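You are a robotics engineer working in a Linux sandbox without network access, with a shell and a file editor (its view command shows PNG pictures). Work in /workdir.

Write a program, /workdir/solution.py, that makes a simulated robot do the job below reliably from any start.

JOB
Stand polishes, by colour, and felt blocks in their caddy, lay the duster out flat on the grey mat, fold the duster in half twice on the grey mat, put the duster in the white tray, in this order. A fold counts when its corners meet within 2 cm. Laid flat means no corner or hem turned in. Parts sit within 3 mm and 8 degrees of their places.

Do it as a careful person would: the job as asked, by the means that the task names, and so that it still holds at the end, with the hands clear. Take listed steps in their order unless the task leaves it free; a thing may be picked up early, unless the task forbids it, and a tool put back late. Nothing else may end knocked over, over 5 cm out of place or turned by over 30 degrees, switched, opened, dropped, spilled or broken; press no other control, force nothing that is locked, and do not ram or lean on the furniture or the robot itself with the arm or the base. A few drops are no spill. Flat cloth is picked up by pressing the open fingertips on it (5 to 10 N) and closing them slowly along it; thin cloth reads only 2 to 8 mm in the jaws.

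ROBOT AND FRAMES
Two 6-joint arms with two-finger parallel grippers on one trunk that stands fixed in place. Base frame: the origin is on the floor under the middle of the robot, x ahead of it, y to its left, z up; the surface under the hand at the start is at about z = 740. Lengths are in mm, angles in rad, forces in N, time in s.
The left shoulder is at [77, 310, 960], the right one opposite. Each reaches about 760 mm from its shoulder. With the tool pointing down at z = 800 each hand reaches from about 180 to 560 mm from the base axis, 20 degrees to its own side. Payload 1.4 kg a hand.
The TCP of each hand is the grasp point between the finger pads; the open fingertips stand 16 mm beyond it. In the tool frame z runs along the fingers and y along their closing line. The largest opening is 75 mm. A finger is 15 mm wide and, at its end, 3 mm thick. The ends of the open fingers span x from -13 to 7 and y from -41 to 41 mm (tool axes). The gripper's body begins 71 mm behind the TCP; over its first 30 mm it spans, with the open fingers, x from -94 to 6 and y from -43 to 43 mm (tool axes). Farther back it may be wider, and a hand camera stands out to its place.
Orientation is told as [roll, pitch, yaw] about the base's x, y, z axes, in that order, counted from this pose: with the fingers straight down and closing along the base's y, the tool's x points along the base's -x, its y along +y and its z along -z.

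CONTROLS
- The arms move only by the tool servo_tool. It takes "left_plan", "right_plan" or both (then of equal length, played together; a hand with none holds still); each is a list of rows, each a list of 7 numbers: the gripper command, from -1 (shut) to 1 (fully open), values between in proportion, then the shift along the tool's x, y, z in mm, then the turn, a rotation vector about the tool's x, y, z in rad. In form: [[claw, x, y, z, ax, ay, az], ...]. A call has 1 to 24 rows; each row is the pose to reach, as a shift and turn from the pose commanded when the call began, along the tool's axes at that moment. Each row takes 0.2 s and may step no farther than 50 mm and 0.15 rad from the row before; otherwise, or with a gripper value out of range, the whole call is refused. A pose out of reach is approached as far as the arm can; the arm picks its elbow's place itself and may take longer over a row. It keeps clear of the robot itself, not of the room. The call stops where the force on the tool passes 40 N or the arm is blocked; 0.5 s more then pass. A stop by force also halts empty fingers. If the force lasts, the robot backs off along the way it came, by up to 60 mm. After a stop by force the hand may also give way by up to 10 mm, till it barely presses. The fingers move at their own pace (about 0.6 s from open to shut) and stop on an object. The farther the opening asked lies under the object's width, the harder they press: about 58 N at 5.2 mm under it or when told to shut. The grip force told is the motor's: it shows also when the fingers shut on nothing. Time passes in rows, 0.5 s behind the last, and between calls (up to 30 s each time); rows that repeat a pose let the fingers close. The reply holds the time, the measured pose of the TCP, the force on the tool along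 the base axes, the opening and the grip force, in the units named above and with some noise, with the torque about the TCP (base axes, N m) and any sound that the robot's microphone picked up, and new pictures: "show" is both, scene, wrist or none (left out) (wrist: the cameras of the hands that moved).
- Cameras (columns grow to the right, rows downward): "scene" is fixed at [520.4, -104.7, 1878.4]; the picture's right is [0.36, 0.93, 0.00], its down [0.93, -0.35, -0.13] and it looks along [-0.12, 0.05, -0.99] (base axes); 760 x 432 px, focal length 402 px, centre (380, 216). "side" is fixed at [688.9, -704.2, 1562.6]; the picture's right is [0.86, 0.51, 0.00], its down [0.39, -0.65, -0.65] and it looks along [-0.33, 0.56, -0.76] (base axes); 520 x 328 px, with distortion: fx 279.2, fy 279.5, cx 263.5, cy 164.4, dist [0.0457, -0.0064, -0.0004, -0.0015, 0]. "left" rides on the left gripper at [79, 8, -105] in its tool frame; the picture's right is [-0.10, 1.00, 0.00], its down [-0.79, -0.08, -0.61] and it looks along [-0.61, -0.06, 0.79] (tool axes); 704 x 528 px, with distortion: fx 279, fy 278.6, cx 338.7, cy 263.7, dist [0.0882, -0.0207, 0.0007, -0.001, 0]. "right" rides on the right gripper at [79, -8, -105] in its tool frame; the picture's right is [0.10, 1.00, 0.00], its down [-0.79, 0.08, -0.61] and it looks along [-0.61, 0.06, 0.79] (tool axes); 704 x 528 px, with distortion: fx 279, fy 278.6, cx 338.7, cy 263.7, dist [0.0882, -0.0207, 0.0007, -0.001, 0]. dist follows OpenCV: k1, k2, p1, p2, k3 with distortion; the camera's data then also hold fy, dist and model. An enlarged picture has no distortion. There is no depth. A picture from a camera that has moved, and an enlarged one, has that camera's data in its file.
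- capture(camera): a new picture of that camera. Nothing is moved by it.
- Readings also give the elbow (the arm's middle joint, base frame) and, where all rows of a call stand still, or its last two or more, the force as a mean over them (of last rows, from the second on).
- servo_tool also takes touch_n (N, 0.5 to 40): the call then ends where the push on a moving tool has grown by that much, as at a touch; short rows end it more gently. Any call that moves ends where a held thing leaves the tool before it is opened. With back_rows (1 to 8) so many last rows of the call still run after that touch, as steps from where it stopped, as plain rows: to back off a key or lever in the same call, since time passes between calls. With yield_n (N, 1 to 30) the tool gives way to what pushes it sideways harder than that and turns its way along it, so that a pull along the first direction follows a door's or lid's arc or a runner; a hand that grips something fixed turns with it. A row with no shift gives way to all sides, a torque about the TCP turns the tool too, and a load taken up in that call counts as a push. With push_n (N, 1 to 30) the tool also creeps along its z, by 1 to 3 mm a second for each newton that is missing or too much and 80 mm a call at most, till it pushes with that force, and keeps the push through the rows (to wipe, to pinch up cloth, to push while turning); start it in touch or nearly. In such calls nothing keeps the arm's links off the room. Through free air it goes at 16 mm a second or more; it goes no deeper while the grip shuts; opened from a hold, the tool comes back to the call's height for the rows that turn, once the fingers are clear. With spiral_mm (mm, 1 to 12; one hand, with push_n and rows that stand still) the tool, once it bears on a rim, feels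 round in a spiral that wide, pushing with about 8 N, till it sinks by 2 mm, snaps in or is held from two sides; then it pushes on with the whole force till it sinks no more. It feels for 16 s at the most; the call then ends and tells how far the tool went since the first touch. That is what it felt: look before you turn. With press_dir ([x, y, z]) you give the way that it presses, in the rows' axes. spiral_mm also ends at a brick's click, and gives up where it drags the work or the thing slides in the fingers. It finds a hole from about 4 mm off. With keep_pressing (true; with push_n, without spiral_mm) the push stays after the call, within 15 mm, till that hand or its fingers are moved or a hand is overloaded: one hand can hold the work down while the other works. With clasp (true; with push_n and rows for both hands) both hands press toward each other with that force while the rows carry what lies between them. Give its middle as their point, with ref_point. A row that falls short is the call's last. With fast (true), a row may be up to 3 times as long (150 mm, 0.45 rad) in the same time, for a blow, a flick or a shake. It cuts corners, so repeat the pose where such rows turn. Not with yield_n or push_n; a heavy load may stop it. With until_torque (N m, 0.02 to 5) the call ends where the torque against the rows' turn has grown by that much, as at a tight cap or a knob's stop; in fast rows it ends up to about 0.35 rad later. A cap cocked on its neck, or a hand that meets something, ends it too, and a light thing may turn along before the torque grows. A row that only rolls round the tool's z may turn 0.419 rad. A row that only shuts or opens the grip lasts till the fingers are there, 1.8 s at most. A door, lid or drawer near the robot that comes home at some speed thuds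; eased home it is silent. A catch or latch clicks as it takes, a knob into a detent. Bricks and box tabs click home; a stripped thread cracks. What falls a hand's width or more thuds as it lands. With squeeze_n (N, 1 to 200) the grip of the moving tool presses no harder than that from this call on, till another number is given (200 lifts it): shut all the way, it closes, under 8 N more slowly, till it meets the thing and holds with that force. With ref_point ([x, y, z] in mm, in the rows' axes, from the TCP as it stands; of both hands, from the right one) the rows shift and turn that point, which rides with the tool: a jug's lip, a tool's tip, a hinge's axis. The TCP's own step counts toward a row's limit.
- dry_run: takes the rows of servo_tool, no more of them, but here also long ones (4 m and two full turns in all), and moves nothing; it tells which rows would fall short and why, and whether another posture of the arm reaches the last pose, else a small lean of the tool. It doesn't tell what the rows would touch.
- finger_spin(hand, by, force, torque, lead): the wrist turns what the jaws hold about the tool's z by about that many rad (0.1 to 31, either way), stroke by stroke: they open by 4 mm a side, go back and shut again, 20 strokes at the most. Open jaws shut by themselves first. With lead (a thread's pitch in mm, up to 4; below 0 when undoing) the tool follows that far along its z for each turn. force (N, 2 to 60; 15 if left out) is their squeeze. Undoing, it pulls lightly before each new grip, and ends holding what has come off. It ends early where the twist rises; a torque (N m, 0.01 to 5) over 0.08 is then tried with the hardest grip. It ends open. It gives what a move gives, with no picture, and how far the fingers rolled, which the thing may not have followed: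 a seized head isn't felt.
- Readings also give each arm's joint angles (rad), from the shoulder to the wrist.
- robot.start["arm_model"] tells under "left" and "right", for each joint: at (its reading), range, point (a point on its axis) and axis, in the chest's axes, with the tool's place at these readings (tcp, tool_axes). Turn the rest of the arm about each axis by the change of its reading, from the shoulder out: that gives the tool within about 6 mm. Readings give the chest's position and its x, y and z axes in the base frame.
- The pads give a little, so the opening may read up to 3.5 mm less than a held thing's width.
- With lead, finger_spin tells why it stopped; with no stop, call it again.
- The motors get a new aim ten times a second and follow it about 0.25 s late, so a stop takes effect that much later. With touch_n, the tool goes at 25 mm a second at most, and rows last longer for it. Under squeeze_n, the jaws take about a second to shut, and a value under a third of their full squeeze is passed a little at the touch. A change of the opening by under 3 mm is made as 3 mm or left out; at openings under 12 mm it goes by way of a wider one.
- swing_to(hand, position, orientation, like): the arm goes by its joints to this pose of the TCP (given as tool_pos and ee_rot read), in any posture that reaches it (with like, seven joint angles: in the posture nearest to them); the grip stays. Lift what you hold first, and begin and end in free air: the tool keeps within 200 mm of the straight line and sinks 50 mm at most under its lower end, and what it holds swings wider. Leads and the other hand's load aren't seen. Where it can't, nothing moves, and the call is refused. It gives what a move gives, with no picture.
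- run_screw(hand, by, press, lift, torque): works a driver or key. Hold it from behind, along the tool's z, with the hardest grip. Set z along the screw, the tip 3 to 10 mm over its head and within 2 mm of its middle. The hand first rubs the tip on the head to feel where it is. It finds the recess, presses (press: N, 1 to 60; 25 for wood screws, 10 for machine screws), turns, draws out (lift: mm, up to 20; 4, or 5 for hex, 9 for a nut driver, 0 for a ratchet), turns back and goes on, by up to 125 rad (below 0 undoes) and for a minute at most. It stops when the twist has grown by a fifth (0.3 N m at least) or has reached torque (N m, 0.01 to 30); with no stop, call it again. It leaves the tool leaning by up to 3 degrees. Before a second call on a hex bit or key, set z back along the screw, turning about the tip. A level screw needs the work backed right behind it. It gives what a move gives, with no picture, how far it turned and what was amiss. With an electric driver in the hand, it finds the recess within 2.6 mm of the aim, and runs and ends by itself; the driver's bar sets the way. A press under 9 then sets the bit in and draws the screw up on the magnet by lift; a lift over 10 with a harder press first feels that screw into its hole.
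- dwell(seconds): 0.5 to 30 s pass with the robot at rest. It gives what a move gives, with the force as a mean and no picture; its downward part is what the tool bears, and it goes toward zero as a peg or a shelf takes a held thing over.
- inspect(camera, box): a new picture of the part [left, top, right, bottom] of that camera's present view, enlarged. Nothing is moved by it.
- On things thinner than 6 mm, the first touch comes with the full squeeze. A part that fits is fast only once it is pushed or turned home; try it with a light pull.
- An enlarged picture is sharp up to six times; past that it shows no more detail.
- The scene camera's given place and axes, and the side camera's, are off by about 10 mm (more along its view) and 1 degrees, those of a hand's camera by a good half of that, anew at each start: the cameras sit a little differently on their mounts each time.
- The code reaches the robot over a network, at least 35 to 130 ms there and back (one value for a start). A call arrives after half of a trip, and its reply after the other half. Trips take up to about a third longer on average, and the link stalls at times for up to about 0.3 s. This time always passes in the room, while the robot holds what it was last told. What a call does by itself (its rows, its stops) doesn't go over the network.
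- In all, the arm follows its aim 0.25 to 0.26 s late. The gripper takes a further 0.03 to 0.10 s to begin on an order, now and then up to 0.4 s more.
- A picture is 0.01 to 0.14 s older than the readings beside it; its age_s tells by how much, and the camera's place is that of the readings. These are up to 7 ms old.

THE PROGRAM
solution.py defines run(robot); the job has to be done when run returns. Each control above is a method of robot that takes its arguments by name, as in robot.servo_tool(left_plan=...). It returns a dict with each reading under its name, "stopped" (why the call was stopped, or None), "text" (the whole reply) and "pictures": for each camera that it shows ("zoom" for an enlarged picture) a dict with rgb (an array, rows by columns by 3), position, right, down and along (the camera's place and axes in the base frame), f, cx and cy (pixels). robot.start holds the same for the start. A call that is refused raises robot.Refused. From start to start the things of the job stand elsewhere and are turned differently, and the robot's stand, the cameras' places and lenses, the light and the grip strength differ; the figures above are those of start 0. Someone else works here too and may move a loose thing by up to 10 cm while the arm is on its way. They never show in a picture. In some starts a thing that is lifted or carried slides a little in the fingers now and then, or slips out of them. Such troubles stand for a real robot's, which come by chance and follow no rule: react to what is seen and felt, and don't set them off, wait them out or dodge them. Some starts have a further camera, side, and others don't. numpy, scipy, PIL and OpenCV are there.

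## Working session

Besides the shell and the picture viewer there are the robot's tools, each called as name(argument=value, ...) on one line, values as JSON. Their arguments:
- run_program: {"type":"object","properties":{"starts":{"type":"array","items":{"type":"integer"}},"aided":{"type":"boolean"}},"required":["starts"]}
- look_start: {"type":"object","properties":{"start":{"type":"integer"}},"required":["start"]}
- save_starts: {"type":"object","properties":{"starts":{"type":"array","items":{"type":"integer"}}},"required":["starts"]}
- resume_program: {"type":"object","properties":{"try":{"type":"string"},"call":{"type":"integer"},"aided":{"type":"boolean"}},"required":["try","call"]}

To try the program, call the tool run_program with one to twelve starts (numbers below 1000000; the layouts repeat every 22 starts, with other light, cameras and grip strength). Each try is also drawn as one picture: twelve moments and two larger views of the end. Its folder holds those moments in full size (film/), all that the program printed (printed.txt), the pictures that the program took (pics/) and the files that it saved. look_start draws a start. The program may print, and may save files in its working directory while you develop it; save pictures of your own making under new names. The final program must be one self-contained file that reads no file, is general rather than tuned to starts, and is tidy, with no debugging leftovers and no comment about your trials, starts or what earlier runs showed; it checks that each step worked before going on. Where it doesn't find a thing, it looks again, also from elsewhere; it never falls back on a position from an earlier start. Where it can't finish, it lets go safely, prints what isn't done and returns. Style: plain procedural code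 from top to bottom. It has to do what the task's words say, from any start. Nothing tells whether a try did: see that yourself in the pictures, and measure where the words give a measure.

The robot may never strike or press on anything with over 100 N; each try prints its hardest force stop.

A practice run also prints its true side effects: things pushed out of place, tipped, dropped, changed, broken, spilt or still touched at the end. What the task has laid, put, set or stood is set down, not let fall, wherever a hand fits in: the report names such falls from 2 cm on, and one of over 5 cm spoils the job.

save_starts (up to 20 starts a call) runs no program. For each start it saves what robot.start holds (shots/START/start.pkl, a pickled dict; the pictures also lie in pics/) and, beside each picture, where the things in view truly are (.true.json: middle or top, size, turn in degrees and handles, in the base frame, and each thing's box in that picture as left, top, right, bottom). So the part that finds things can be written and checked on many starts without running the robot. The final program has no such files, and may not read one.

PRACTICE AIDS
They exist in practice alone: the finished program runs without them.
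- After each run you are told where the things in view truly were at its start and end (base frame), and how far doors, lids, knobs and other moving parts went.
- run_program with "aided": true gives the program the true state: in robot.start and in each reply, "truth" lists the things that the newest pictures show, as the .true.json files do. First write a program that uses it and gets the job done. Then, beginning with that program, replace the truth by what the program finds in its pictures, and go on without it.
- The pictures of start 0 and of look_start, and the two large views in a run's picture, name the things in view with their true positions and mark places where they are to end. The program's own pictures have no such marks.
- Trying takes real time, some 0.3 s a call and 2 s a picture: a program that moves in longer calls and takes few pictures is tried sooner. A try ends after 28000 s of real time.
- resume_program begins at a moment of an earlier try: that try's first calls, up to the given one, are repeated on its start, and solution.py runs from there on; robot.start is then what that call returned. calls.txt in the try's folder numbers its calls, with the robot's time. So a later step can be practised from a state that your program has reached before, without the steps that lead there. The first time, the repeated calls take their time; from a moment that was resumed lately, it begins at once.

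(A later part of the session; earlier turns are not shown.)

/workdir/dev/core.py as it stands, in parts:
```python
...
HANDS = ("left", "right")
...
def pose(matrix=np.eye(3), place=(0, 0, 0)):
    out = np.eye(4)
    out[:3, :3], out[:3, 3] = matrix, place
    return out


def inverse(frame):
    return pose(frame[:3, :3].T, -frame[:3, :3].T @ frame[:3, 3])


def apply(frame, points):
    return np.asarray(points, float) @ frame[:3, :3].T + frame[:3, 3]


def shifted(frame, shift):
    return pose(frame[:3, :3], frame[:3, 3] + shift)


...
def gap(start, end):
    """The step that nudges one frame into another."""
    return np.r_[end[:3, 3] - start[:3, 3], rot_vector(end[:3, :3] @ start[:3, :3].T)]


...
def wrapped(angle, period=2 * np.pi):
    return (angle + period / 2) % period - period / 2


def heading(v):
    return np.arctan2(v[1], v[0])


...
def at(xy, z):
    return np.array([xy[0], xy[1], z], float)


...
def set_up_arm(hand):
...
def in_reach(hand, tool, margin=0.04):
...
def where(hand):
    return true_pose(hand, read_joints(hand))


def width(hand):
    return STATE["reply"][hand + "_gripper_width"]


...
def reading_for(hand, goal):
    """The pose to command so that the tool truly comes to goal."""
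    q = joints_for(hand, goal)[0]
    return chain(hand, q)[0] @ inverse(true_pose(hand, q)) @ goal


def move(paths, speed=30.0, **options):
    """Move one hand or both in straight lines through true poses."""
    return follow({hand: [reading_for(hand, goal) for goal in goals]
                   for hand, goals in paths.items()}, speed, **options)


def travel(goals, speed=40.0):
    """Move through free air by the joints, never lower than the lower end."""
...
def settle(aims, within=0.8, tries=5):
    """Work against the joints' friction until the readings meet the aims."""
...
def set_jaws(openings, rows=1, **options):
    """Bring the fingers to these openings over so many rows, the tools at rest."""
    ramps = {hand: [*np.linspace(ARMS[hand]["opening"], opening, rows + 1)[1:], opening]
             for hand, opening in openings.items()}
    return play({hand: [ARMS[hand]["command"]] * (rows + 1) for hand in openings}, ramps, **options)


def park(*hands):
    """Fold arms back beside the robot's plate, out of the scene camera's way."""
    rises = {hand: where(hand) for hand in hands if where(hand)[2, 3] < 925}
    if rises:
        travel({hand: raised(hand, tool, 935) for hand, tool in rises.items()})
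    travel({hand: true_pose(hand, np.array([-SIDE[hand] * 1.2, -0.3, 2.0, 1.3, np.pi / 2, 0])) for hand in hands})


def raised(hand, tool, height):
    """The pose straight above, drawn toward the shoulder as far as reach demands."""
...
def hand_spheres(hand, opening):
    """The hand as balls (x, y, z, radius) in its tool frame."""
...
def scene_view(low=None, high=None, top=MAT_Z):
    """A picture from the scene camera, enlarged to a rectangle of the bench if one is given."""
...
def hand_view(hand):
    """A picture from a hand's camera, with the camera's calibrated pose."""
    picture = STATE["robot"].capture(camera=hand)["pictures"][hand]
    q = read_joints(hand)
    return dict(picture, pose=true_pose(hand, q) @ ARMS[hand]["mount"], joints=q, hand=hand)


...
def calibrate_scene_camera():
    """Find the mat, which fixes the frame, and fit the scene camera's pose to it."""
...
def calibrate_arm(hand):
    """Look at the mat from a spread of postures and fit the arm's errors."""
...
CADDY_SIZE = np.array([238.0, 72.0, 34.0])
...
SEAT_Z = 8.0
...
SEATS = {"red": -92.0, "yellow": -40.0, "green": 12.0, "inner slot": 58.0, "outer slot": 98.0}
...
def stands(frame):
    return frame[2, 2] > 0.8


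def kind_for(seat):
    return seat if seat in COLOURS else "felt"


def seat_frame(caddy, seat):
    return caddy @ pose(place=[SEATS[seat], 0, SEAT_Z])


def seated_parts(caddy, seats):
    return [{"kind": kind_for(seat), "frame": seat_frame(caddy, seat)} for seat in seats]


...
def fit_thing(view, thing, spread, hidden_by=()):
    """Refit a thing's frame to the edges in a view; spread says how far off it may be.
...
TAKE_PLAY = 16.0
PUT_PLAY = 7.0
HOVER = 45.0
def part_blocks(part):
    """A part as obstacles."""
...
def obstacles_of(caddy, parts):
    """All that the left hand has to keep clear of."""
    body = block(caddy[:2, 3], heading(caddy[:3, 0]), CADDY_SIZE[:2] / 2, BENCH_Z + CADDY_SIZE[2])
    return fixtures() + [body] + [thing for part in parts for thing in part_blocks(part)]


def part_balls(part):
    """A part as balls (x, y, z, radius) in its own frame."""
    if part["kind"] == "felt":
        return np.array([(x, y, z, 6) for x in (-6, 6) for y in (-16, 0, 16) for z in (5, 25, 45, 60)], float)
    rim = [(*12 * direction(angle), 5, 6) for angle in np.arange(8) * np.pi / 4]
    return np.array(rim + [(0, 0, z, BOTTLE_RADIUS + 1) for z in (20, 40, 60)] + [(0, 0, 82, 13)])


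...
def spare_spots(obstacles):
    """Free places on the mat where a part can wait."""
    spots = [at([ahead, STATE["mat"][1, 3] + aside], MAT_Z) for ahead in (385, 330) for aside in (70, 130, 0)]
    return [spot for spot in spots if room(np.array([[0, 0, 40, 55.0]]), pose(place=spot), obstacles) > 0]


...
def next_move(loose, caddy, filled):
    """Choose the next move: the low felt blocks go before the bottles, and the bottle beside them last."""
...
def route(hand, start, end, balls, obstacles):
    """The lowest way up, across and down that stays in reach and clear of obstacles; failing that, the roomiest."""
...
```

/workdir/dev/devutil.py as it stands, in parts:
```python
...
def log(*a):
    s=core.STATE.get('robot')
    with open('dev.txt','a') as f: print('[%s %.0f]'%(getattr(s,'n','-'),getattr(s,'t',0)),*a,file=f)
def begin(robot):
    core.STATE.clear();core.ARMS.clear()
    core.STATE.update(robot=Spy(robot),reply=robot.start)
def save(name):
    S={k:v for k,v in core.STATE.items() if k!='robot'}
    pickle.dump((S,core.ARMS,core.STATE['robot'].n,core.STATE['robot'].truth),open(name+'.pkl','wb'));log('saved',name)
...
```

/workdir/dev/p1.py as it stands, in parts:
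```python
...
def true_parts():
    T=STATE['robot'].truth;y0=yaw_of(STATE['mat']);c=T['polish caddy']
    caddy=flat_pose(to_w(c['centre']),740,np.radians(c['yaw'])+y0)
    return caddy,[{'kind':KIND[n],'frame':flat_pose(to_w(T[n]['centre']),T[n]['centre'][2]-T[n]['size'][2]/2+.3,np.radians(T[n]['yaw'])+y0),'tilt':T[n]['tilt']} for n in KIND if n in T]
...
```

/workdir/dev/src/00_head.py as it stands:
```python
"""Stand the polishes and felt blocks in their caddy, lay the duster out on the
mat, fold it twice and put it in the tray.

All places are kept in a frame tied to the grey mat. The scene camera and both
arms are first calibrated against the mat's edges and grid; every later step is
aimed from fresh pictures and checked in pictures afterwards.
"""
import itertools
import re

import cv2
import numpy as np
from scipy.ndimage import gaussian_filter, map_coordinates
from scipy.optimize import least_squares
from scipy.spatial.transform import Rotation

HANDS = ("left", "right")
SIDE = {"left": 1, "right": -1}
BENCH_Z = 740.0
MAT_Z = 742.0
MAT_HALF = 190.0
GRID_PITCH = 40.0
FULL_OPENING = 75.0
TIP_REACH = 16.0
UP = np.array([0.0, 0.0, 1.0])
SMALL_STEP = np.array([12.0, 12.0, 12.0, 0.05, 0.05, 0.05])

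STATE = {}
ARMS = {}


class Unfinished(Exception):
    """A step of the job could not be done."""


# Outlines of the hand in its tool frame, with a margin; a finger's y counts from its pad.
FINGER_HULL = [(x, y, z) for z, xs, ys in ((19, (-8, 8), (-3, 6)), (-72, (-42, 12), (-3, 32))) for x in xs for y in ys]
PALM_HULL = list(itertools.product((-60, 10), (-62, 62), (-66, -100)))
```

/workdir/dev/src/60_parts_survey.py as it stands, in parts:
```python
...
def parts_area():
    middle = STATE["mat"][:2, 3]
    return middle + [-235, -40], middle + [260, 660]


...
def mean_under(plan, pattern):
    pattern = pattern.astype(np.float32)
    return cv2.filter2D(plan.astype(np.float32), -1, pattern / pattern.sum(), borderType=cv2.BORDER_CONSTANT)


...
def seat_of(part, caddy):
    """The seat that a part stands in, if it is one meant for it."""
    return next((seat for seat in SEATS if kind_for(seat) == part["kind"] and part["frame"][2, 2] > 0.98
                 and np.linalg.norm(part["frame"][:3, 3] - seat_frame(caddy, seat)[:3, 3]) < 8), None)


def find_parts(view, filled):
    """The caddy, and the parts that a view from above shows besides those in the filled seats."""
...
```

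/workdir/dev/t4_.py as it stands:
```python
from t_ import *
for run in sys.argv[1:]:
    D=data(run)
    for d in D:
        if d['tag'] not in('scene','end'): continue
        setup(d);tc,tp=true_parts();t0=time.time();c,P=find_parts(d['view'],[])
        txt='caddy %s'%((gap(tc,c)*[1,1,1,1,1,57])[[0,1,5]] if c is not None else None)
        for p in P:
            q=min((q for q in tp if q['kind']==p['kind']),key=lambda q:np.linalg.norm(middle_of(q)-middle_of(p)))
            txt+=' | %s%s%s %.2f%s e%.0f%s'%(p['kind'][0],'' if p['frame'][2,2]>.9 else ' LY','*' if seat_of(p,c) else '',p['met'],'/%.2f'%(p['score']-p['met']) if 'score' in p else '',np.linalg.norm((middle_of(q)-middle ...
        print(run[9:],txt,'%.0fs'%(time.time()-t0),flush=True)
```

```bash
cd /workdir/dev; python3 - <<'E'
p='/workdir/dev/src/60_parts_survey.py';s=open(p).read()
s=s.replace('''    pattern = pattern.astype(np.float32)
    return cv2.filter2D(plan.astype(np.float32), -1, pattern / pattern.sum(), borderType=cv2.BORDER_CONSTANT)''','''    return fftconvolve(plan.astype(np.float32), pattern[::-1, ::-1].astype(np.float32), "same") / int(pattern.sum())''')
open(p,'w').write(s)
p='/workdir/dev/src/00_head.py';s=open(p).read()
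s=s.replace('from scipy.spatial','from scipy.signal import fftconvolve\nfrom scipy.spatial');open(p,'w').write(s)
E
cat > src/64_parts_handling.py <<'E'
# ---------------------------------------------------------------- standing the parts in the caddy

PART_SQUEEZE = 40
# Offsets (along and across the caddy) tried when a part has met the rim.
PECKS = [(0, 0), (0, 0), (0, 2), (0, -2), (2, 0), (-2, 0), (2, 2), (-2, -2), (2, -2), (-2, 2)]


def bring(tool, speed=12.0, within=0.8):
    """Put the left hand exactly at a nearby pose."""
    move({"left": [tool]}, speed)
    settle({"left": reading_for("left", tool)}, within)


def fly(tool, balls, obstacles, speed=30.0):
    """Take the left hand, and what it holds, over the obstacles to a pose."""
    if where("left")[0, 3] < 200:
        travel({"left": raised("left", tool, 940)})
    move({"left": route("left", where("left"), tool, balls, obstacles)}, speed)
    settle({"left": reading_for("left", tool)}, 1.5, 2)


def survey(filled):
    """The caddy and the loose parts, seen from above; seats found filled are added to the list."""
    park("left")
    found = (None, [])
    for top in (835, 900, 780):
        caddy, parts = find_parts(scene_view(*parts_area(), top), filled)
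        if caddy is not None:
            filled += {seat_of(part, caddy) for part in parts} - {None, *filled}
            loose = [part for part in parts if not seat_of(part, caddy)]
            found = (caddy, loose) if len(loose) >= len(found[1]) else found
            if len(loose) + len(filled) >= len(SEATS):
                break
    return found


def take_part(plan, obstacles):
    """Close the left hand on a part, aiming by its camera. Gives the part's frame in the tool's, or None."""
    part, span, tool = dict(plan["part"]), plan["span"], plan["take"]
    set_jaws({"left": span + TAKE_PLAY})
    fly(shifted(tool, UP * HOVER), hand_spheres("left", span + TAKE_PLAY), obstacles + part_blocks(part))
    for spread in ([5, 5, 2, 0.01, 0.01, 0.1], [2.5, 2.5, 1.5, 0.01, 0.01, 0.04]):
        frame, met = fit_thing(hand_view("left"), part, spread, plan["others"] * (not stands(part["frame"])))
        log_fit("take", part, frame, met)
        if met < 0.45:
            return None
        if part["kind"] != "felt" and stands(frame):
            frame = pose(part["frame"][:3, :3], frame[:3, 3])
        tool, part["frame"] = frame @ inverse(part["frame"]) @ tool, frame
        bring(tool, within=1.2)
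    set_jaws({"left": 0}, 5, squeeze_n=PART_SQUEEZE)
    if abs(width("left") - span + 1) > 3.5:
        set_jaws({"left": span + TAKE_PLAY}, 3)
        return None
    hold = inverse(where("left")) @ frame
    return shifted(hold, [0, -apply(hold, [0, 0, 55])[1], 0])


def held_frame(view, kind, hold, resting=False):
    """The held part's frame in the tool's, refitted to a view in case it has slid."""
    tool = view["pose"] @ inverse(ARMS["left"]["mount"])
    part = {"kind": kind, "frame": tool @ hold}
    near, far = (fit_thing(view, part, spread) for spread in ([1.5, 1.5, 1.5, 0.02, 0.02, 0.015], [5, 5, 8, 0.12, 0.12, 0.02]))
    log_fit("held near", part, *near);log_fit("held far", part, *far)
    return inverse(tool) @ (far if far[1] > near[1] + 0.04 else near)[0]


def holding(span):
    return abs(width("left") - span + 1) < 5


def release(span):
    """Open the left hand on a part that has been set down, and rise from it."""
    for play in (PUT_PLAY, PUT_PLAY + 3, PUT_PLAY + 8):
        if width("left") < span + 3.5:
            set_jaws({"left": span + play}, 3)
    move({"left": [shifted(where("left"), UP * HOVER)]}, 12)


def seat_part(plan, hold, caddy, filled):
    """Lower the held part into its seat, aiming by the hand's camera. Gives its hold, and whether it went in."""
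    kind, rim = plan["part"]["kind"], CADDY_SIZE[2] - SEAT_Z
    seat = inverse(caddy) @ plan["put"] @ inverse(plan["take"]) @ plan["part"]["frame"]
    spread = [6, 6, 2, 0.012, 0.012, 0.03]
    for peck in PECKS:
        view = hand_view("left")
        hold = held_frame(view, kind, hold)
        hiding = [{"kind": kind, "frame": where("left") @ hold}] + seated_parts(caddy, filled)
        frame, met = fit_thing(view, {"kind": "caddy", "frame": caddy}, spread, hiding)
        log_fit("caddy", {"kind": "caddy", "frame": caddy}, frame, met)
        caddy, spread = frame, [3, 3, 1, 0.008, 0.008, 0.02]
        tool = caddy @ shifted(seat, at(peck, 0)) @ inverse(hold)
        if met < 0.5 or not holding(plan["span"]) or not in_reach("left", shifted(tool, UP * rim), 0.0):
            break
        bring(shifted(tool, UP * (rim + 5)), 8)
        log_aim(plan, hold, caddy)
        move({"left": [shifted(tool, UP * (rim - 11))]}, 4)
        log("probe %.1f" % (where("left")[2, 3] - tool[2, 3]), STATE["reply"]["left_force"])
        if where("left")[2, 3] - tool[2, 3] < rim - 4.5:
            move({"left": [shifted(tool, -UP * 4)]}, 6)
            hold = held_frame(hand_view("left"), kind, hold)
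            foot = apply(inverse(caddy @ seat) @ where("left"), hold[:3, 3])
            log("seated", foot, STATE["reply"]["left_force"])
            if foot[2] < 9:
                return hold, True
        move({"left": [shifted(tool, UP * (rim + 9))]}, 8)
    return hold, False


def set_aside(plan, hold, goal):
    """Set the held part down at a frame on the mat, over which it hangs."""
    hold = held_frame(hand_view("left"), plan["part"]["kind"], hold)
    tool = goal @ inverse(hold)
    bring(shifted(tool, UP * 10), within=2)
    move({"left": [shifted(tool, -UP * 4)]}, 4)


def move_part(plan, caddy, filled):
    """Carry out a planned move; a part that goes into its seat is added to the filled ones."""
    part, span, obstacles = plan["part"], plan["span"], obstacles_of(caddy, plan["others"])
    hold = take_part(plan, obstacles)
    if hold is None:
        move({"left": [raised("left", where("left"), plan["take"][2, 3] + HOVER)]}, 15)
        return
    shape = part_balls(part)
    balls = np.vstack([hand_spheres("left", span), np.c_[apply(hold, shape[:, :3]), shape[:, 3]]])
    move({"left": [shifted(where("left"), UP * 12)]}, 8)
    fly(shifted(plan["put"], UP * 42), balls, obstacles, 25)
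    goal = plan["put"] @ inverse(plan["take"]) @ part["frame"]
    if plan["seat"] and holding(span):
        hold, seated = seat_part(plan, hold, caddy, filled)
        filled += [plan["seat"]] * seated
        if not seated and holding(span):
            spot = (spare_spots(obstacles) + [part["frame"][:3, 3]])[0]
            goal = pose(part["frame"][:3, :3], spot)
            fly(shifted(goal @ inverse(hold), UP * 30), balls, obstacles, 25)
    if plan["seat"] not in filled and holding(span):
        set_aside(plan, hold, goal)
    release(span)


def stock_caddy():
    """Stand the three polishes and the two felt blocks in their seats."""
    filled = []
    for _ in range(16):
        caddy, loose = survey(filled)
        log("survey", filled, [(p["kind"], stands(p["frame"]), round(p["met"], 2)) for p in loose])
        if len(filled) == len(SEATS):
            return
        plan = caddy is not None and next_move(loose, caddy, filled)
        if plan:
            move_part(plan, caddy, filled)
    raise Unfinished("not all of the polishes and felt blocks stand in the caddy")


E
cat build.py; cat exp.py | sed -n 1,30p
```

```text
import glob
src=''.join(open(f).read() for f in sorted(glob.glob('/workdir/dev/src/*.py')))
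open('/workdir/dev/core.py','w').write(src.rstrip()+'\n')
import core
from core import *
from devutil import *
KP=[]
def keepkp(h):
    r=STATE['reply'];q=read_joints(h);qc=ideal_joints(h,ARMS[h]['command'],q)[0];T,P,A=chain(h,q)
    tau=np.cross(A,T[:3,3]-P)@np.array(r[h+'_force'])/1000+A@np.array(r[h+'_wrist_torque'])
    log('kp',h,(q-qc)*1000,tau*10)
def pinch0(G,opening=32,force=7,rows=8,z=743,name='',above=True):
    """G: hand -> (xy,yaw,tilt)"""
    T={h:tip_pose(at(g[0],z),g[1],g[2]) for h,g in G.items()}
    set_jaws({h:opening for h in G})
    travel({h:raised(h,T[h],T[h][2,3]+90) for h in G})
    move({h:[shifted(T[h],UP*12)] for h in G},20)
    settle({h:reading_for(h,shifted(T[h],UP*12)) for h in G},1.5,2)
    follow({h:[reading_for(h,T[h]),pressing(h,T[h],force)] for h in G},8)
    for h in G: log(tool_text(h),'want',G[h][0]);keepkp(h)
    set_jaws({h:0 for h in G},rows)
    for h in G: log(tool_text(h))
    move({h:[shifted(T[h],UP*15)] for h in G},10)
    for h in G:
        log(tool_text(h))
        if name: wsnap(name,h)
def release(G,opening=36,force=3,z=744,rows=6,name=''):
    T={h:tip_pose(at(g[0],z),g[1],g[2]) for h,g in G.items()}
    if force: follow({h:[reading_for(h,T[h]),pressing(h,T[h],force)] for h in G},8)
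    else: move({h:[T[h]] for h in G},8)
    for h in G:
        log('rel',tool_text(h),'want',G[h][0])
        if name: wsnap(name,h)
```

```bash
cd /workdir/dev; cat >> p1.py <<'E'
def log_fit(tag,thing,frame,met):
    log(tag,thing['kind'],'met %.2f'%met,gap(thing['frame'],frame)*[1,1,1,57,57,57])
def log_aim(plan,hold,caddy):
    v=hand_view('left');c,P=true_parts();f=where('left')@hold
    q=min((p for p in P if p['kind']==plan['part']['kind']),key=lambda p:np.linalg.norm(p['frame'][:3,3]-f[:3,3]))
    log('AIM',plan['seat'],'true off',apply(inverse(seat_frame(c,plan['seat'])),q['frame'][:3,3]),'tilt',q['tilt'],'yaw %.1f'%np.degrees(wrapped(heading(q['frame'][:3,0])-heading(c[:3,0]),np.pi)) if q['kind']=='felt' else '','believed',apply(inverse(seat_frame(caddy,plan['seat'])),f[:3,3]),'w',width('left'))
core.log=log;core.log_fit=log_fit;core.log_aim=log_aim
def parts_report():
    scene_view();c,P=true_parts()
    log('RESULT',' '.join('%s:%s'%(p['kind'][0],'ok' if min(np.linalg.norm(seat_frame(c,s)[:3,3]-p['frame'][:3,3]) for s in SEATS if kind_for(s)==p['kind'])<3.2 and p['tilt']<8 else 'BAD') for p in P))
E
python3 build.py; cat > ../solution.py <<'E'
import sys,os; sys.path.insert(0,'/workdir/dev')
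from p1 import *
def run(robot):
    begin(robot)
    for h in HANDS: set_up_arm(h)
    park(*HANDS);calibrate_scene_camera();calibrate_arm('left');save('cal')
    try: stock_caddy()
    except Unfinished as e: log('UNFINISHED',e)
    parts_report()
E
export OMP_NUM_THREADS=1; python3 t4_.py 051_start{7,11,16} | cut -c1-170
```

```text
7 caddy [-0.1  1.8  0. ] | r 0.70 e3 | y 0.76 e2 | g 0.76 e4 | f 0.78 e1 -0° | f 0.70 e2 0° 4s
7 caddy [-0.1  2.   0.1] | r* 0.75 e4 | y* 0.73 e4 | f* 0.70 e1 0° | f* 0.63 e1 2° 4s
11 caddy [1.1 3.1 0.4] | r 0.74 e2 | y 0.70 e2 | g 0.67 e3 | f 0.86 e1 0° | f 0.83 e1 -1° 5s
11 caddy [ 0.2  3.3 -0.2] | r* 0.77 e3 | y 0.69 e63 | g* 0.69 e3 | f LY 0.64 e26 -72° | f LY 0.51 e134 -46° 8s
16 caddy [1.1 0.8 0. ] | r 0.72 e2 | y 0.69 e1 | g 0.78 e3 | f 0.83 e2 -0° | f 0.75 e2 1° 4s
16 caddy [ 0.2  0.8 -0.2] | r* 0.87 e2 | y LY 0.77 e1 | f* 0.80 e1 1° | f LY 0.65 e5 0° 8s
```

run_program(starts=[0,2,6,7,13,16,18,21], aided=true)

```text
start 0: the program ran to its end; ended at 347 s after 228 calls; force stops 0; side effects: none; picture: runs/052_start0/film.png
truly, at the start (base frame, mm): polish caddy middle [556.0, 348.0, 757.0], turned 83.0 degrees; coarse polish middle [439.0, 284.0, 786.0], turned -103.0 degrees; medium polish middle [328.0, 224.0, 786.0], turned -22.0 degrees; fine polish middle [454.0, 396.0, 786.0], turned 95.0 degrees; felt block middle [388.0, 392.0, 772.0], turned 153.0 degrees; felt block middle [422.0, 205.0, 772.0], turned 134.0 degrees; duster middle [405.0, -380.0, 750.0], its own corners [[315.0, -250.0, 741.0], [282.0, -456.0, 741.0], [477.0, -502.0, 741.0], [502.0, -267.0, 741.0]], 52% lying open; grey mat top [475.0, -30.0, 742.0], turned -90.0 degrees; white tray top [663.0, -394.0, 744.0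], turned -77.0 degrees
truly, at the end (base frame, mm): polish caddy middle [556.0, 347.0, 757.0], turned 83.0 degrees; coarse polish middle [544.0, 257.0, 794.0], turned 175.0 degrees; medium polish middle [551.0, 309.0, 794.0], turned 4.0 degrees; fine polish middle [557.0, 360.0, 794.0], turned 148.0 degrees; felt block middle [568.0, 445.0, 780.0], turned -97.0 degrees; felt block middle [563.0, 406.0, 780.0], turned -97.0 degrees; duster middle [405.0, -380.0, 750.0], its own corners [[315.0, -250.0, 741.0], [282.0, -456.0, 741.0], [477.0, -502.0, 741.0], [502.0, -267.0, 741.0]], 52% lying open; grey mat top [475.0, -30.0, 742.0], turned -90.0 degrees; white tray top [663.0, -394.0, 744.0], turned -77.0 degrees

start 2: the program ran to its end; ended at 275 s after 190 calls; force stops 0; side effects: none; picture: runs/052_start2/film.png
truly, at the start (base frame, mm): polish caddy middle [528.0, 469.0, 757.0], turned -79.0 degrees; coarse polish middle [329.0, 467.0, 786.0], turned -139.0 degrees; medium polish middle [348.0, 402.0, 786.0], turned 11.0 degrees; fine polish middle [424.0, 612.0, 786.0], turned 8.0 degrees; felt block middle [352.0, 632.0, 772.0], turned 163.0 degrees; felt block middle [259.0, 403.0, 772.0], turned 5.0 degrees; duster middle [345.0, -204.0, 741.0], its own corners [[193.0, -43.0, 736.0], [187.0, -345.0, 730.0], [488.0, -359.0, 741.0], [496.0, -57.0, 746.0]], 100% lying open; grey mat top [425.0, 120.0, 742.0], turned -90.0 degrees; white tray top [633.0, -188.0, 744.0], turned -73.0 degrees; tray middle [633.0, -188.0, 752.0], turned -73.0 degrees
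truly, at the end (base frame, mm): polish caddy middle [528.0, 469.0, 757.0], turned -79.0 degrees; coarse polish middle [511.0, 559.0, 794.0], turned -83.0 degrees; medium polish middle [521.0, 508.0, 794.0], turned 66.0 degrees; fine polish middle [531.0, 456.0, 794.0], turned 66.0 degrees; felt block middle [540.0, 411.0, 780.0], turned 101.0 degrees; felt block middle [546.0, 373.0, 780.0], turned -79.0 degrees; duster middle [345.0, -204.0, 741.0], its own corners [[193.0, -43.0, 736.0], [187.0, -345.0, 730.0], [488.0, -359.0, 741.0], [496.0, -57.0, 746.0]], 100% lying open; grey mat top [425.0, 120.0, 742.0], turned -90.0 degrees; white tray top [633.0, -188.0, 744.0], turned -73.0 degrees

start 6: the program ran to its end; ended at 518 s after 334 calls; force stops 0; side effects: none; picture: runs/052_start6/film.png
truly, at the start (base frame, mm): polish caddy middle [581.0, 400.0, 757.0], turned -66.0 degrees; coarse polish middle [392.0, 336.0, 786.0], turned -116.0 degrees; medium polish middle [459.0, 255.0, 786.0], turned 37.0 degrees; fine polish middle [301.0, 363.0, 786.0], turned -175.0 degrees; felt block middle [372.0, 416.0, 772.0], turned 16.0 degrees; felt block middle [301.0, 259.0, 772.0], turned -130.0 degrees; duster middle [392.0, -308.0, 740.0], its own corners [[246.0, -142.0, 737.0], [239.0, -443.0, 716.0], [530.0, -468.0, 741.0], [548.0, -166.0, 744.0]], 100% lying open; grey mat top [475.0, 20.0, 742.0], turned -90.0 degrees; white tray top [673.0, -306.0, 744.0], turned -85.0 degrees
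truly, at the end (base frame, mm): polish caddy middle [549.0, 388.0, 757.0], turned -73.0 degrees; coarse polish middle [522.0, 475.0, 794.0], turned -23.0 degrees; medium polish middle [537.0, 425.0, 794.0], turned 54.0 degrees; fine polish middle [553.0, 375.0, 794.0], turned 97.0 degrees; felt block middle [567.0, 332.0, 780.0], turned -73.0 degrees; felt block middle [579.0, 294.0, 780.0], turned -72.0 degrees; duster middle [392.0, -308.0, 740.0], its own corners [[246.0, -142.0, 737.0], [239.0, -443.0, 716.0], [530.0, -468.0, 741.0], [548.0, -166.0, 744.0]], 100% lying open; grey mat top [475.0, 20.0, 742.0], turned -90.0 degrees; white tray top [673.0, -306.0, 744.0], turned -85.0 degrees

start 7: the program ran to its end; ended at 1011 s after 727 calls; force stops 0; side effects: none; picture: runs/052_start7/film.png
truly, at the start (base frame, mm): polish caddy middle [581.0, 479.0, 757.0], turned -109.0 degrees; coarse polish middle [408.0, 454.0, 786.0], turned 50.0 degrees; medium polish middle [449.0, 345.0, 786.0], turned 28.0 degrees; fine polish middle [425.0, 568.0, 786.0], turned 168.0 degrees; felt block middle [321.0, 576.0, 772.0], turned 9.0 degrees; felt block middle [315.0, 399.0, 772.0], turned 22.0 degrees; duster middle [399.0, -238.0, 742.0], its own corners [[263.0, -64.0, 743.0], [237.0, -363.0, 718.0], [529.0, -403.0, 741.0], [562.0, -117.0, 741.0]], 100% lying open; grey mat top [475.0, 120.0, 742.0], turned -90.0 degrees; white tray top [671.0, -224.0, 744.0], turned -64.0 degrees
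truly, at the end (base frame, mm): polish caddy middle [585.0, 493.0, 757.0], turned -111.0 degrees; coarse polish middle [617.0, 578.0, 794.0], turned 74.0 degrees; medium polish middle [598.0, 530.0, 794.0], turned 38.0 degrees; fine polish middle [580.0, 481.0, 794.0], turned -153.0 degrees; felt block middle [551.0, 402.0, 780.0], turned 69.0 degrees; felt block middle [565.0, 438.0, 780.0], turned -111.0 degrees; duster middle [399.0, -238.0, 742.0], its own corners [[263.0, -64.0, 743.0], [237.0, -363.0, 718.0], [529.0, -403.0, 741.0], [562.0, -117.0, 741.0]], 100% lying open; grey mat top [475.0, 120.0, 742.0], turned -90.0 degrees; white tray top [671.0, -224.0, 744.0], turned -64.0 degrees

start 13: the program crashed; ended at 300 s after 218 calls; force stops 0; side effects: pk felt1 is still touched; picture: runs/052_start13/film.png
truly, at the start (base frame, mm): polish caddy middle [567.0, 471.0, 757.0], turned -22.0 degrees; coarse polish middle [391.0, 424.0, 786.0], turned -89.0 degrees; medium polish middle [312.0, 363.0, 786.0], turned 55.0 degrees; fine polish middle [367.0, 517.0, 786.0], turned 176.0 degrees; felt block middle [309.0, 620.0, 772.0], turned -163.0 degrees; felt block middle [398.0, 362.0, 772.0], turned -94.0 degrees; duster middle [399.0, -208.0, 741.0], its own corners [[242.0, -52.0, 737.0], [244.0, -354.0, 738.0], [547.0, -358.0, 741.0], [545.0, -56.0, 746.0]], 100% lying open; grey mat top [475.0, 120.0, 742.0], turned -90.0 degrees; white tray top [679.0, -205.0, 744.0], turned -79.0 degrees
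truly, at the end (base frame, mm): polish caddy middle [552.0, 464.0, 757.0], turned -22.0 degrees; coarse polish middle [391.0, 424.0, 786.0], turned -89.0 degrees; medium polish middle [312.0, 363.0, 786.0], turned 55.0 degrees; fine polish middle [367.0, 517.0, 786.0], turned 176.0 degrees; felt block middle [643.0, 428.0, 780.0], turned 158.0 degrees; felt block middle [285.0, 253.0, 912.0], turned -107.0 degrees; duster middle [399.0, -208.0, 741.0], its own corners [[242.0, -52.0, 737.0], [244.0, -354.0, 738.0], [547.0, -358.0, 741.0], [545.0, -56.0, 746.0]], 100% lying open; grey mat top [475.0, 120.0, 742.0], turned -90.0 degrees; white tray top [679.0, -205.0, 744.0], turned -79.0 degrees
Traceback (most recent call last):
  File "solution.py", line 7, in run
    try: stock_caddy()
         ~~~~~~~~~~~^^
  File "/workdir/dev/core.py", line 1401, in stock_caddy
    move_part(plan, caddy, filled)
    ~~~~~~~~~^^^^^^^^^^^^^^^^^^^^^
  File "/workdir/dev/core.py", line 1385, in move_part
    fly(shifted(goal @ inverse(hold), UP * 30), balls, obstacles, 25)
    ~~~^^^^^^^^^^^^^^^^^^^^^^^^^^^^^^^^^^^^^^^^^^^^^^^^^^^^^^^^^^^^^^
  File "/workdir/dev/core.py", line 1267, in fly
    move({"left": route("left", where("left"), tool, balls, obstacles)}, speed)
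    ~~~~^^^^^^^^^^^^^^^^^^^^^^^^^^^^^^^^^^^^^^^^^^^^^^^^^^^^^^^^^^^^^^^^^^^^^^^
  File "/workdir/dev/core.py", line 315, in move
    return follow({hand: [reading_for(hand, goal) for goal in goals]
  File "/workdir/dev/core.py", line 303, in follow
    return play({hand: [blend(frames[i], frames[i + 1], share) for i, share in spots]
  File "/workdir/dev/core.py", line 272, in play
    reply = STATE["reply"] = STATE["robot"].servo_tool(**plans, **options)
                             ~~~~~~~~~~~~~~~~~~~~~~~~~^^^^^^^^^^^^^^^^^^^^
  File "/workdir/dev/devutil.py", line 12, in f
    r=getattr(s.r,name)(**kw);s.n+=1;s.keep(r);s.t=r.get('time_s',s.t)
Refused: row 1 steps farther than a row can; nothing moved

start 16: the program ran to its end; ended at 356 s after 203 calls; force stops 0; side effects: none; picture: runs/052_start16/film.png
truly, at the start (base frame, mm): polish caddy middle [532.0, 384.0, 757.0], turned -87.0 degrees; coarse polish middle [416.0, 338.0, 786.0], turned 100.0 degrees; medium polish middle [412.0, 267.0, 786.0], turned 71.0 degrees; fine polish middle [465.0, 550.0, 786.0], turned 46.0 degrees; felt block middle [344.0, 400.0, 772.0], turned -5.0 degrees; felt block middle [249.0, 352.0, 772.0], turned 44.0 degrees; duster middle [346.0, -309.0, 741.0], its own corners [[185.0, -161.0, 726.0], [198.0, -463.0, 741.0], [502.0, -451.0, 741.0], [484.0, -150.0, 746.0]], 100% lying open; grey mat top [425.0, 20.0, 742.0], turned -90.0 degrees; white tray top [610.0, -291.0, 744.0], turned -83.0 degrees
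truly, at the end (base frame, mm): polish caddy middle [532.0, 384.0, 757.0], turned -87.0 degrees; coarse polish middle [527.0, 475.0, 794.0], turned 118.0 degrees; medium polish middle [412.0, 267.0, 786.0], turned 71.0 degrees; fine polish middle [533.0, 371.0, 794.0], turned -26.0 degrees; felt block middle [538.0, 285.0, 780.0], turned -87.0 degrees; felt block middle [536.0, 325.0, 780.0], turned 93.0 degrees; duster middle [346.0, -309.0, 741.0], its own corners [[185.0, -161.0, 726.0], [198.0, -463.0, 741.0], [502.0, -451.0, 741.0], [484.0, -150.0, 746.0]], 100% lying open; grey mat top [425.0, 20.0, 742.0], turned -90.0 degrees; white tray top [610.0, -291.0, 744.0], turned -83.0 degrees

start 18: the program ran to its end; ended at 274 s after 186 calls; force stops 0; side effects: none; picture: runs/052_start18/film.png
truly, at the start (base frame, mm): polish caddy middle [598.0, 387.0, 757.0], turned -85.0 degrees; coarse polish middle [466.0, 411.0, 786.0], turned -77.0 degrees; medium polish middle [405.0, 300.0, 786.0], turned 83.0 degrees; fine polish middle [352.0, 486.0, 786.0], turned -5.0 degrees; felt block middle [362.0, 367.0, 772.0], turned 119.0 degrees; felt block middle [344.0, 255.0, 772.0], turned -66.0 degrees; duster middle [389.0, -354.0, 740.0], its own corners [[240.0, -191.0, 733.0], [240.0, -492.0, 715.0], [530.0, -511.0, 741.0], [542.0, -209.0, 742.0]], 100% lying open; grey mat top [475.0, 20.0, 742.0], turned -90.0 degrees; white tray top [656.0, -315.0, 744.0], turned -89.0 degrees
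truly, at the end (base frame, mm): polish caddy middle [597.0, 387.0, 757.0], turned -85.0 degrees; coarse polish middle [590.0, 478.0, 794.0], turned -133.0 degrees; medium polish middle [594.0, 426.0, 794.0], turned 103.0 degrees; fine polish middle [598.0, 373.0, 794.0], turned 29.0 degrees; felt block middle [602.0, 328.0, 780.0], turned 94.0 degrees; felt block middle [606.0, 288.0, 780.0], turned -85.0 degrees; duster middle [389.0, -354.0, 740.0], its own corners [[240.0, -191.0, 733.0], [240.0, -492.0, 715.0], [530.0, -511.0, 741.0], [542.0, -209.0, 742.0]], 100% lying open; grey mat top [475.0, 20.0, 742.0], turned -90.0 degrees; white tray top [656.0, -315.0, 744.0], turned -89.0 degrees

start 21: the program ran to its end; ended at 1602 s after 1233 calls; force stops 0; side effects: none; picture: runs/052_start21/film.png
truly, at the start (base frame, mm): polish caddy middle [594.0, 418.0, 757.0], turned -104.0 degrees; coarse polish middle [464.0, 419.0, 786.0], turned 169.0 degrees; medium polish middle [420.0, 329.0, 786.0], turned 76.0 degrees; fine polish middle [451.0, 487.0, 786.0], turned 2.0 degrees; felt block middle [331.0, 392.0, 772.0], turned 52.0 degrees; felt block middle [325.0, 323.0, 772.0], turned 74.0 degrees; duster middle [389.0, -311.0, 741.0], its own corners [[238.0, -152.0, 730.0], [238.0, -452.0, 721.0], [534.0, -463.0, 741.0], [536.0, -165.0, 753.0]], 100% lying open; grey mat top [475.0, 70.0, 742.0], turned -90.0 degrees; white tray top [662.0, -274.0, 744.0], turned -72.0 degrees; tray middle [662.0, -274.0, 752.0], turned -72.0 degrees
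truly, at the end (base frame, mm): polish caddy middle [576.0, 420.0, 757.0], turned -105.0 degrees; coarse polish middle [464.0, 419.0, 786.0], turned 169.0 degrees; medium polish middle [420.0, 329.0, 786.0], turned 76.0 degrees; fine polish middle [451.0, 487.0, 786.0], turned 2.0 degrees; felt block middle [394.0, 142.0, 774.0], turned 46.0 degrees; felt block middle [561.0, 363.0, 780.0], turned 76.0 degrees; duster middle [389.0, -311.0, 741.0], its own corners [[238.0, -152.0, 730.0], [238.0, -452.0, 721.0], [534.0, -463.0, 741.0], [536.0, -165.0, 753.0]], 100% lying open; grey mat top [475.0, 70.0, 742.0], turned -90.0 degrees; white tray top [662.0, -274.0, 744.0], turned -72.0 degrees
```

```bash
cd /workdir; for r in runs/052*; do echo $r; grep -h "AIM\|probe\|seated\|UNFIN\|RESULT" $r/dev.txt | cut -d']' -f2- | sed 's/true off//; s/  */ /g; s/believed/b/' | awk '/AIM/{printf "\n%s",$0;next} /probe/{printf " P%s",$2;next} /seated/{printf " S %s %s %s %s",$2,$3,$4,$5;next} {printf "\n%s",$0}' | head -13 | cut -c1-150; echo; done
```

```text
runs/052_start0

 AIM outer slot [-7.3 0.1 35.8] tilt 3 yaw 0.0 b [-0.7 -1. 31.9] w 41.2 P22.0
 AIM outer slot [ 1.7 0.2 30.8] tilt 6 yaw 0.0 b [ 0.9 -0.2 30.8] w 41.2 P24.7
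 AIM outer slot [ 2.1 5.2 26.8] tilt 5 yaw 0.0 b [ 0.3 4.5 27. ] w 41.2 P25.5
 AIM outer slot [ 2.8 -0.7 32.8] tilt 5 yaw 0.0 b [-0.2 -1.6 31.4] w 41.2 P23.9
 AIM outer slot [-6.8 4.1 30.8] tilt 3 yaw 0.0 b [ 0.9 2.3 27.7] w 41.2 P22.3
 AIM outer slot [-6.7 3.1 33.8] tilt 3 yaw 0.0 b [-2.3 -0.6 30.9] w 41.2 P20.3 S [-1.3 2.6 2.9] [0.5,
 AIM inner slot [-2.9 2.7 30.8] tilt 4 yaw 0.0 b [-1.4 0.8 27.5] w 41.2 P19.0 S [0.4 1.1 8.6] [0.1,
 AIM yellow [ 1.4 2.3 32.8] tilt 1 b [-0.8 0.2 30.9] w 32.5 P16.8 S [ 1.2 -1.3 -2.2]
 AIM red [ 4.2 1.3 29.8] tilt 1 b [-0.1 1.5 29.1] w 32.5 P15.2 S [ 1.4 -0.4 -1.1]
 AIM green [-1. 0.3 31.8] tilt 1 b [ 1.4 1.2 30.9] w 32.8 P16.8 S [ 1.3 1.4 -0.5]
 RESULT r:ok y:ok g:ok f:ok f:ok

runs/052_start13

 AIM outer slot [-1.2 -1.9 29.8] tilt 2 yaw 0.0 b [ 0.7 -0.2 31.3] w 41.1 P23.1
 AIM outer slot [ 1.5 -0.8 35.8] tilt 3 yaw 0.0 b [ 2.4 0. 35.7] w 41.1 P22.9
 AIM outer slot [ 0.2 1.5 29.8] tilt 2 yaw 2.0 b [ 0.3 1.5 30.8] w 41.1 P24.2
 AIM outer slot [-0.3 0.2 34.8] tilt 2 yaw 2.0 b [ 0.4 -1.4 33.7] w 41.1 P21.6
 AIM outer slot [ 3.8 0.8 31.8] tilt 3 yaw 2.0 b [ 2.2 -0. 31.7] w 41.1 P24.6
 AIM outer slot [-2.1 -0.6 31.8] tilt 2 yaw 2.0 b [-2.5 0. 30.7] w 41.1 P19.4 S [-1.4 1.1 7.6] [-0.8,
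 AIM inner slot [-5.1 -0.2 29.8] tilt 14 yaw 0.0 b [-0.2 0. 31.4] w 41.1 P21.6
 AIM inner slot [-7.5 -2.2 30.8] tilt 15 yaw 0.0 b [ 0.4 -0. 31.7] w 41.1 P18.9 S [ 3.9 1.1 14.6]
 AIM inner slot [-2.7 1.9 29.8] tilt 15 yaw 0.0 b [ 0.7 1.8 31.3] w 41.1 P26.2
 AIM inner slot [ 1.4 -3. 31.8] tilt 16 yaw 0.0 b [ 1.3 -2.3 32.3] w 41.1 P24.6
 AIM inner slot [-2.5 -0.3 29.8] tilt 15 yaw 1.0 b [ 2. 0.2 30.9] w 41.1 P23.1
 AIM inner slot [-5.2 -1.5 29.8] tilt 15 yaw 1.0 b [-1.1 -0.2 31.3] w 41.1 P19.5 S [ 6.7 1.2 14.7]

runs/052_start16

 AIM outer slot [ 0.1 -1.1 31.8] tilt 1 yaw 0.0 b [ 0.3 -0.3 31.4] w 21.4 P18.1 S [-0.7 1.9 0.4] [-0.1,
 AIM inner slot [ 0.1 -0. 29.8] tilt 1 yaw 0.0 b [ 0.1 -0.7 30.8] w 41.1 P18.8 S [ 0.7 -0.3 -0.4]
 AIM red [-1.2 -2.1 33.8] tilt 1 b [-1. 0.5 31.4] w 32.6 P17.0 S [ 1.4 -2.4 -1.7]
 AIM green [-0.1 -1.6 31.8] tilt 1 b [-0.4 -0.6 30.4] w 32.0 P16.4 S [ 0.5 0.3 -1.
 UNFINISHED not all of the polishes and felt blocks stand in the caddy
 RESULT r:ok y:BAD g:ok f:ok f:ok

runs/052_start18

 AIM outer slot [-1.7 -0.4 34.8] tilt 2 yaw 0.0 b [ 0.4 1.8 33.7] w 21.3 P23.1
 AIM outer slot [ 0.1 -1.8 30.8] tilt 2 yaw 1.0 b [ 0.5 0.6 31.2] w 21.3 P17.8 S [ 0.6 -12.5 -2.8]
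 AIM inner slot [-1. -2. 31.8] tilt 2 yaw 0.0 b [-0.4 0. 30.8] w 21.3 P17.2 S [ -0.3 -11.7 -3.2]
 AIM yellow [ 0.7 -2.3 32.8] tilt 1 b [ 0. 0.5 31. ] w 32.7 P17.4 S [-0.7 0. -0.4] [1.2,
 AIM red [-0.5 -4.6 29.8] tilt 1 b [ 1.3 -3. 28.8] w 33.0 P16.8 S [ 3.5 0.4 -0.7]
 AIM green [ 2.9 -1.3 27.8] tilt 1 b [-0.3 0. 30.2] w 33.0 P15.4 S [0.1 1. 0.4] [-2.7,
 RESULT r:ok y:ok g:ok f:ok f:ok

runs/052_start2

 AIM inner slot [ 1.4 -3.4 30.8] tilt 2 yaw 0.0 b [-0.4 -0.4 30.2] w 21.3 P18.8 S [ -1.2 -16.3 -3.5]
 AIM outer slot [ 1.6 -1. 31.8] tilt 2 yaw 0.0 b [ 0.3 0.4 30.8] w 21.3 P21.9
 AIM outer slot [ 0.2 2.3 33.8] tilt 1 yaw 0.0 b [-0.6 0.9 32.8] w 21.3 P22.5
 AIM outer slot [ 0.1 1.3 32.8] tilt 2 yaw 0.0 b [-0.4 2.8 31.7] w 21.3 P18.1 S [-0.2 3.1 -0.4] [0.0,
 AIM yellow [ 0.8 -2.6 31.8] tilt 1 b [-0.1 0.1 31.4] w 32.9 P19.8 S [ 0.3 -1. -0.3]
 AIM red [ 3.4 -0.1 31.8] tilt 2 b [-0.3 -0.3 31.5] w 32.8 P15.6 S [ 2.4 1.3 -0.1]
 AIM green [ 2.1 -0.7 30.8] tilt 1 b [ 0.4 -0.8 30.5] w 32.8 P17.2 S [-1.7 -1.5 0.3] [1.0,
 RESULT r:ok y:ok g:ok f:ok f:ok

runs/052_start21

 AIM inner slot [ 0.7 0.2 29.8] tilt 1 yaw 0.0 b [ 0.3 1.1 31.4] w 41.3 P11.0 S [-3. -0.2 7.2] [1.4,
 AIM outer slot [ 0.7 0.9 29.8] tilt 0 yaw -1.0 b [-0.4 2. 32.8] w 41.3 P24.2
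 AIM outer slot [-0. -0.3 29.8] tilt 1 yaw 0.0 b [ 0.6 0.3 31.2] w 41.3 P15.4 S [ 2.6 -0.7 11.3]
 AIM outer slot [-1.2 0.4 31.8] tilt 5 yaw 0.0 b [ 0.3 1.7 30.8] w 41.3 P23.2
 AIM outer slot [-3.4 -3.2 25.8] tilt 8 yaw -1.0 b [-0.2 -1.7 31.1] w 41.3 P29.7
 AIM outer slot [ 1.2 -1. 25.8] tilt 8 yaw 0.0 b [ 2.3 -0.6 30.6] w 41.3 P18.0 S [ 6.4 -3.1 13.
 AIM outer slot [ 2.4 2.4 26.8] tilt 7 yaw 0.0 b [-2.7 0.5 29.2] w 41.3 P28.0
 AIM outer slot [ 3.4 2.6 28.8] tilt 11 yaw 1.0 b [ 1.9 3. 33.5] w 41.3 P29.4
 AIM outer slot [-0.5 -2.5 25.8] tilt 11 yaw 1.0 b [-2.6 -1.9 30.7] w 41.3 P28.2
 AIM outer slot [ 3.6 -2.5 25.8] tilt 11 yaw 1.0 b [ 0.4 -3. 30.5] w 41.3 P20.1 S [ 0.8 -1.2 20.1]
 AIM outer slot [-9.4 3. 26.8] tilt 3 yaw 1.0 b [-1.2 2.1 31.5] w 41.3 P30.5
 AIM outer slot [ 0.7 -0.8 25.8] tilt 1 yaw 0.0 b [ 0.3 -0.7 28.4] w 41.3 P18.2 S [-0.1 0.1 17.9] [-2.2,

runs/052_start6

 AIM outer slot [ 0.6 -2.3 31.8] tilt 2 yaw 0.0 b [-0.7 -0.1 31.4] w 21.2 P18.8 S [-0.8 -0.6 -0.7] [-8.7,
 AIM inner slot [ 1.2 -2.3 25.8] tilt 6 yaw 1.0 b [-0.1 -1.7 27.2] w 41.2 P23.5
 AIM inner slot [-1.1 -0.1 28.8] tilt 6 yaw 0.0 b [-0.6 -0.2 30.9] w 41.0 P28.4
 AIM inner slot [ -0. -24.7 32.8] tilt 8 yaw -1.0 b [ 2.1 -25.4 34.6] w 41.0 P27.8
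 AIM inner slot [ 0.6 1.3 29.8] tilt 6 yaw 0.0 b [ 0.5 1.7 31.1] w 41.0 P26.0
 AIM inner slot [ 3.3 -27.1 34.8] tilt 8 yaw 0.0 b [ 2.4 -27.4 34.8] w 41.0 P26.9
 AIM inner slot [-0.8 1.8 30.8] tilt 6 yaw 0.0 b [-0.2 0.5 32.4] w 41.2 P20.7 S [ 0. -2.5 11.
 AIM inner slot [-1.9 -0. 29.8] tilt 6 yaw 1.0 b [-0.1 0.2 32.1] w 41.2 P19.1 S [-0.2 -1.9 11.2] [3.9,
 AIM inner slot [-2.8 0.4 32.8] tilt 2 yaw 0.0 b [ 0.1 0.2 31.5] w 41.2 P22.1
 AIM inner slot [ 0.5 -2.1 29.8] tilt 3 yaw 0.0 b [-0.7 -0.4 30.7] w 41.2 P22.3
 AIM inner slot [ 1.2 -0.2 31.8] tilt 3 yaw 0.0 b [-0.2 1.7 31.1] w 41.2 P16.0 S [ 1.2 -1.6 0.8]
 AIM yellow [-1.4 -2. 33.8] tilt 1 b [-0.6 0.7 32.5] w 32.8 P16.7 S [ 1.9 0.9 -1.

runs/052_start7

 AIM inner slot [-0.4 -4.5 30.8] tilt 2 yaw 1.0 b [ 0. 0. 29.8] w 21.3 P23.0
 AIM inner slot [ 1.1 0.3 30.8] tilt 3 yaw 0.0 b [ 0.1 0.8 30.2] w 21.3 P23.4
 AIM inner slot [-0.8 2.8 32.8] tilt 3 yaw 0.0 b [-0.5 2.9 31.5] w 21.3 P23.2
 AIM inner slot [ 1.5 -3.8 33.8] tilt 2 yaw 0.0 b [ 0.2 -0.5 32.2] w 21.3 P19.8 S [-1.4 8.2 -2.1] [0.3,
 AIM outer slot [ 1.9 1.6 31.8] tilt 1 yaw 0.0 b [ 0.2 -0.4 31.1] w 41.2 P23.5
 AIM outer slot [-1.9 0.3 33.8] tilt 5 yaw 0.0 b [-0.9 0.5 30.9] w 41.2 P22.3
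 AIM outer slot [-1.6 2.5 26.8] tilt 11 yaw 0.0 b [-1.3 3.5 32. ] w 41.2 P30.5
 AIM outer slot [-1.2 -1.6 24.8] tilt 12 yaw 0.0 b [-1.2 -1.3 31.3] w 41.2 P30.6
 AIM outer slot [ 2.6 -0.3 25.8] tilt 11 yaw 0.0 b [ 2.5 0. 31.5] w 41.2 P23.3
 AIM outer slot [-6.9 -0.4 25.8] tilt 11 yaw 1.0 b [-4.9 1.8 31.8] w 41.2 P29.8
 AIM outer slot [ 0.6 2.2 25.8] tilt 11 yaw 1.0 b [ 1.4 2.2 30.9] w 41.2 P29.1
 AIM outer slot [-1.2 -1.6 25.8] tilt 11 yaw 0.0 b [-1.7 -1.8 30.7] w 41.2 P29.2
```

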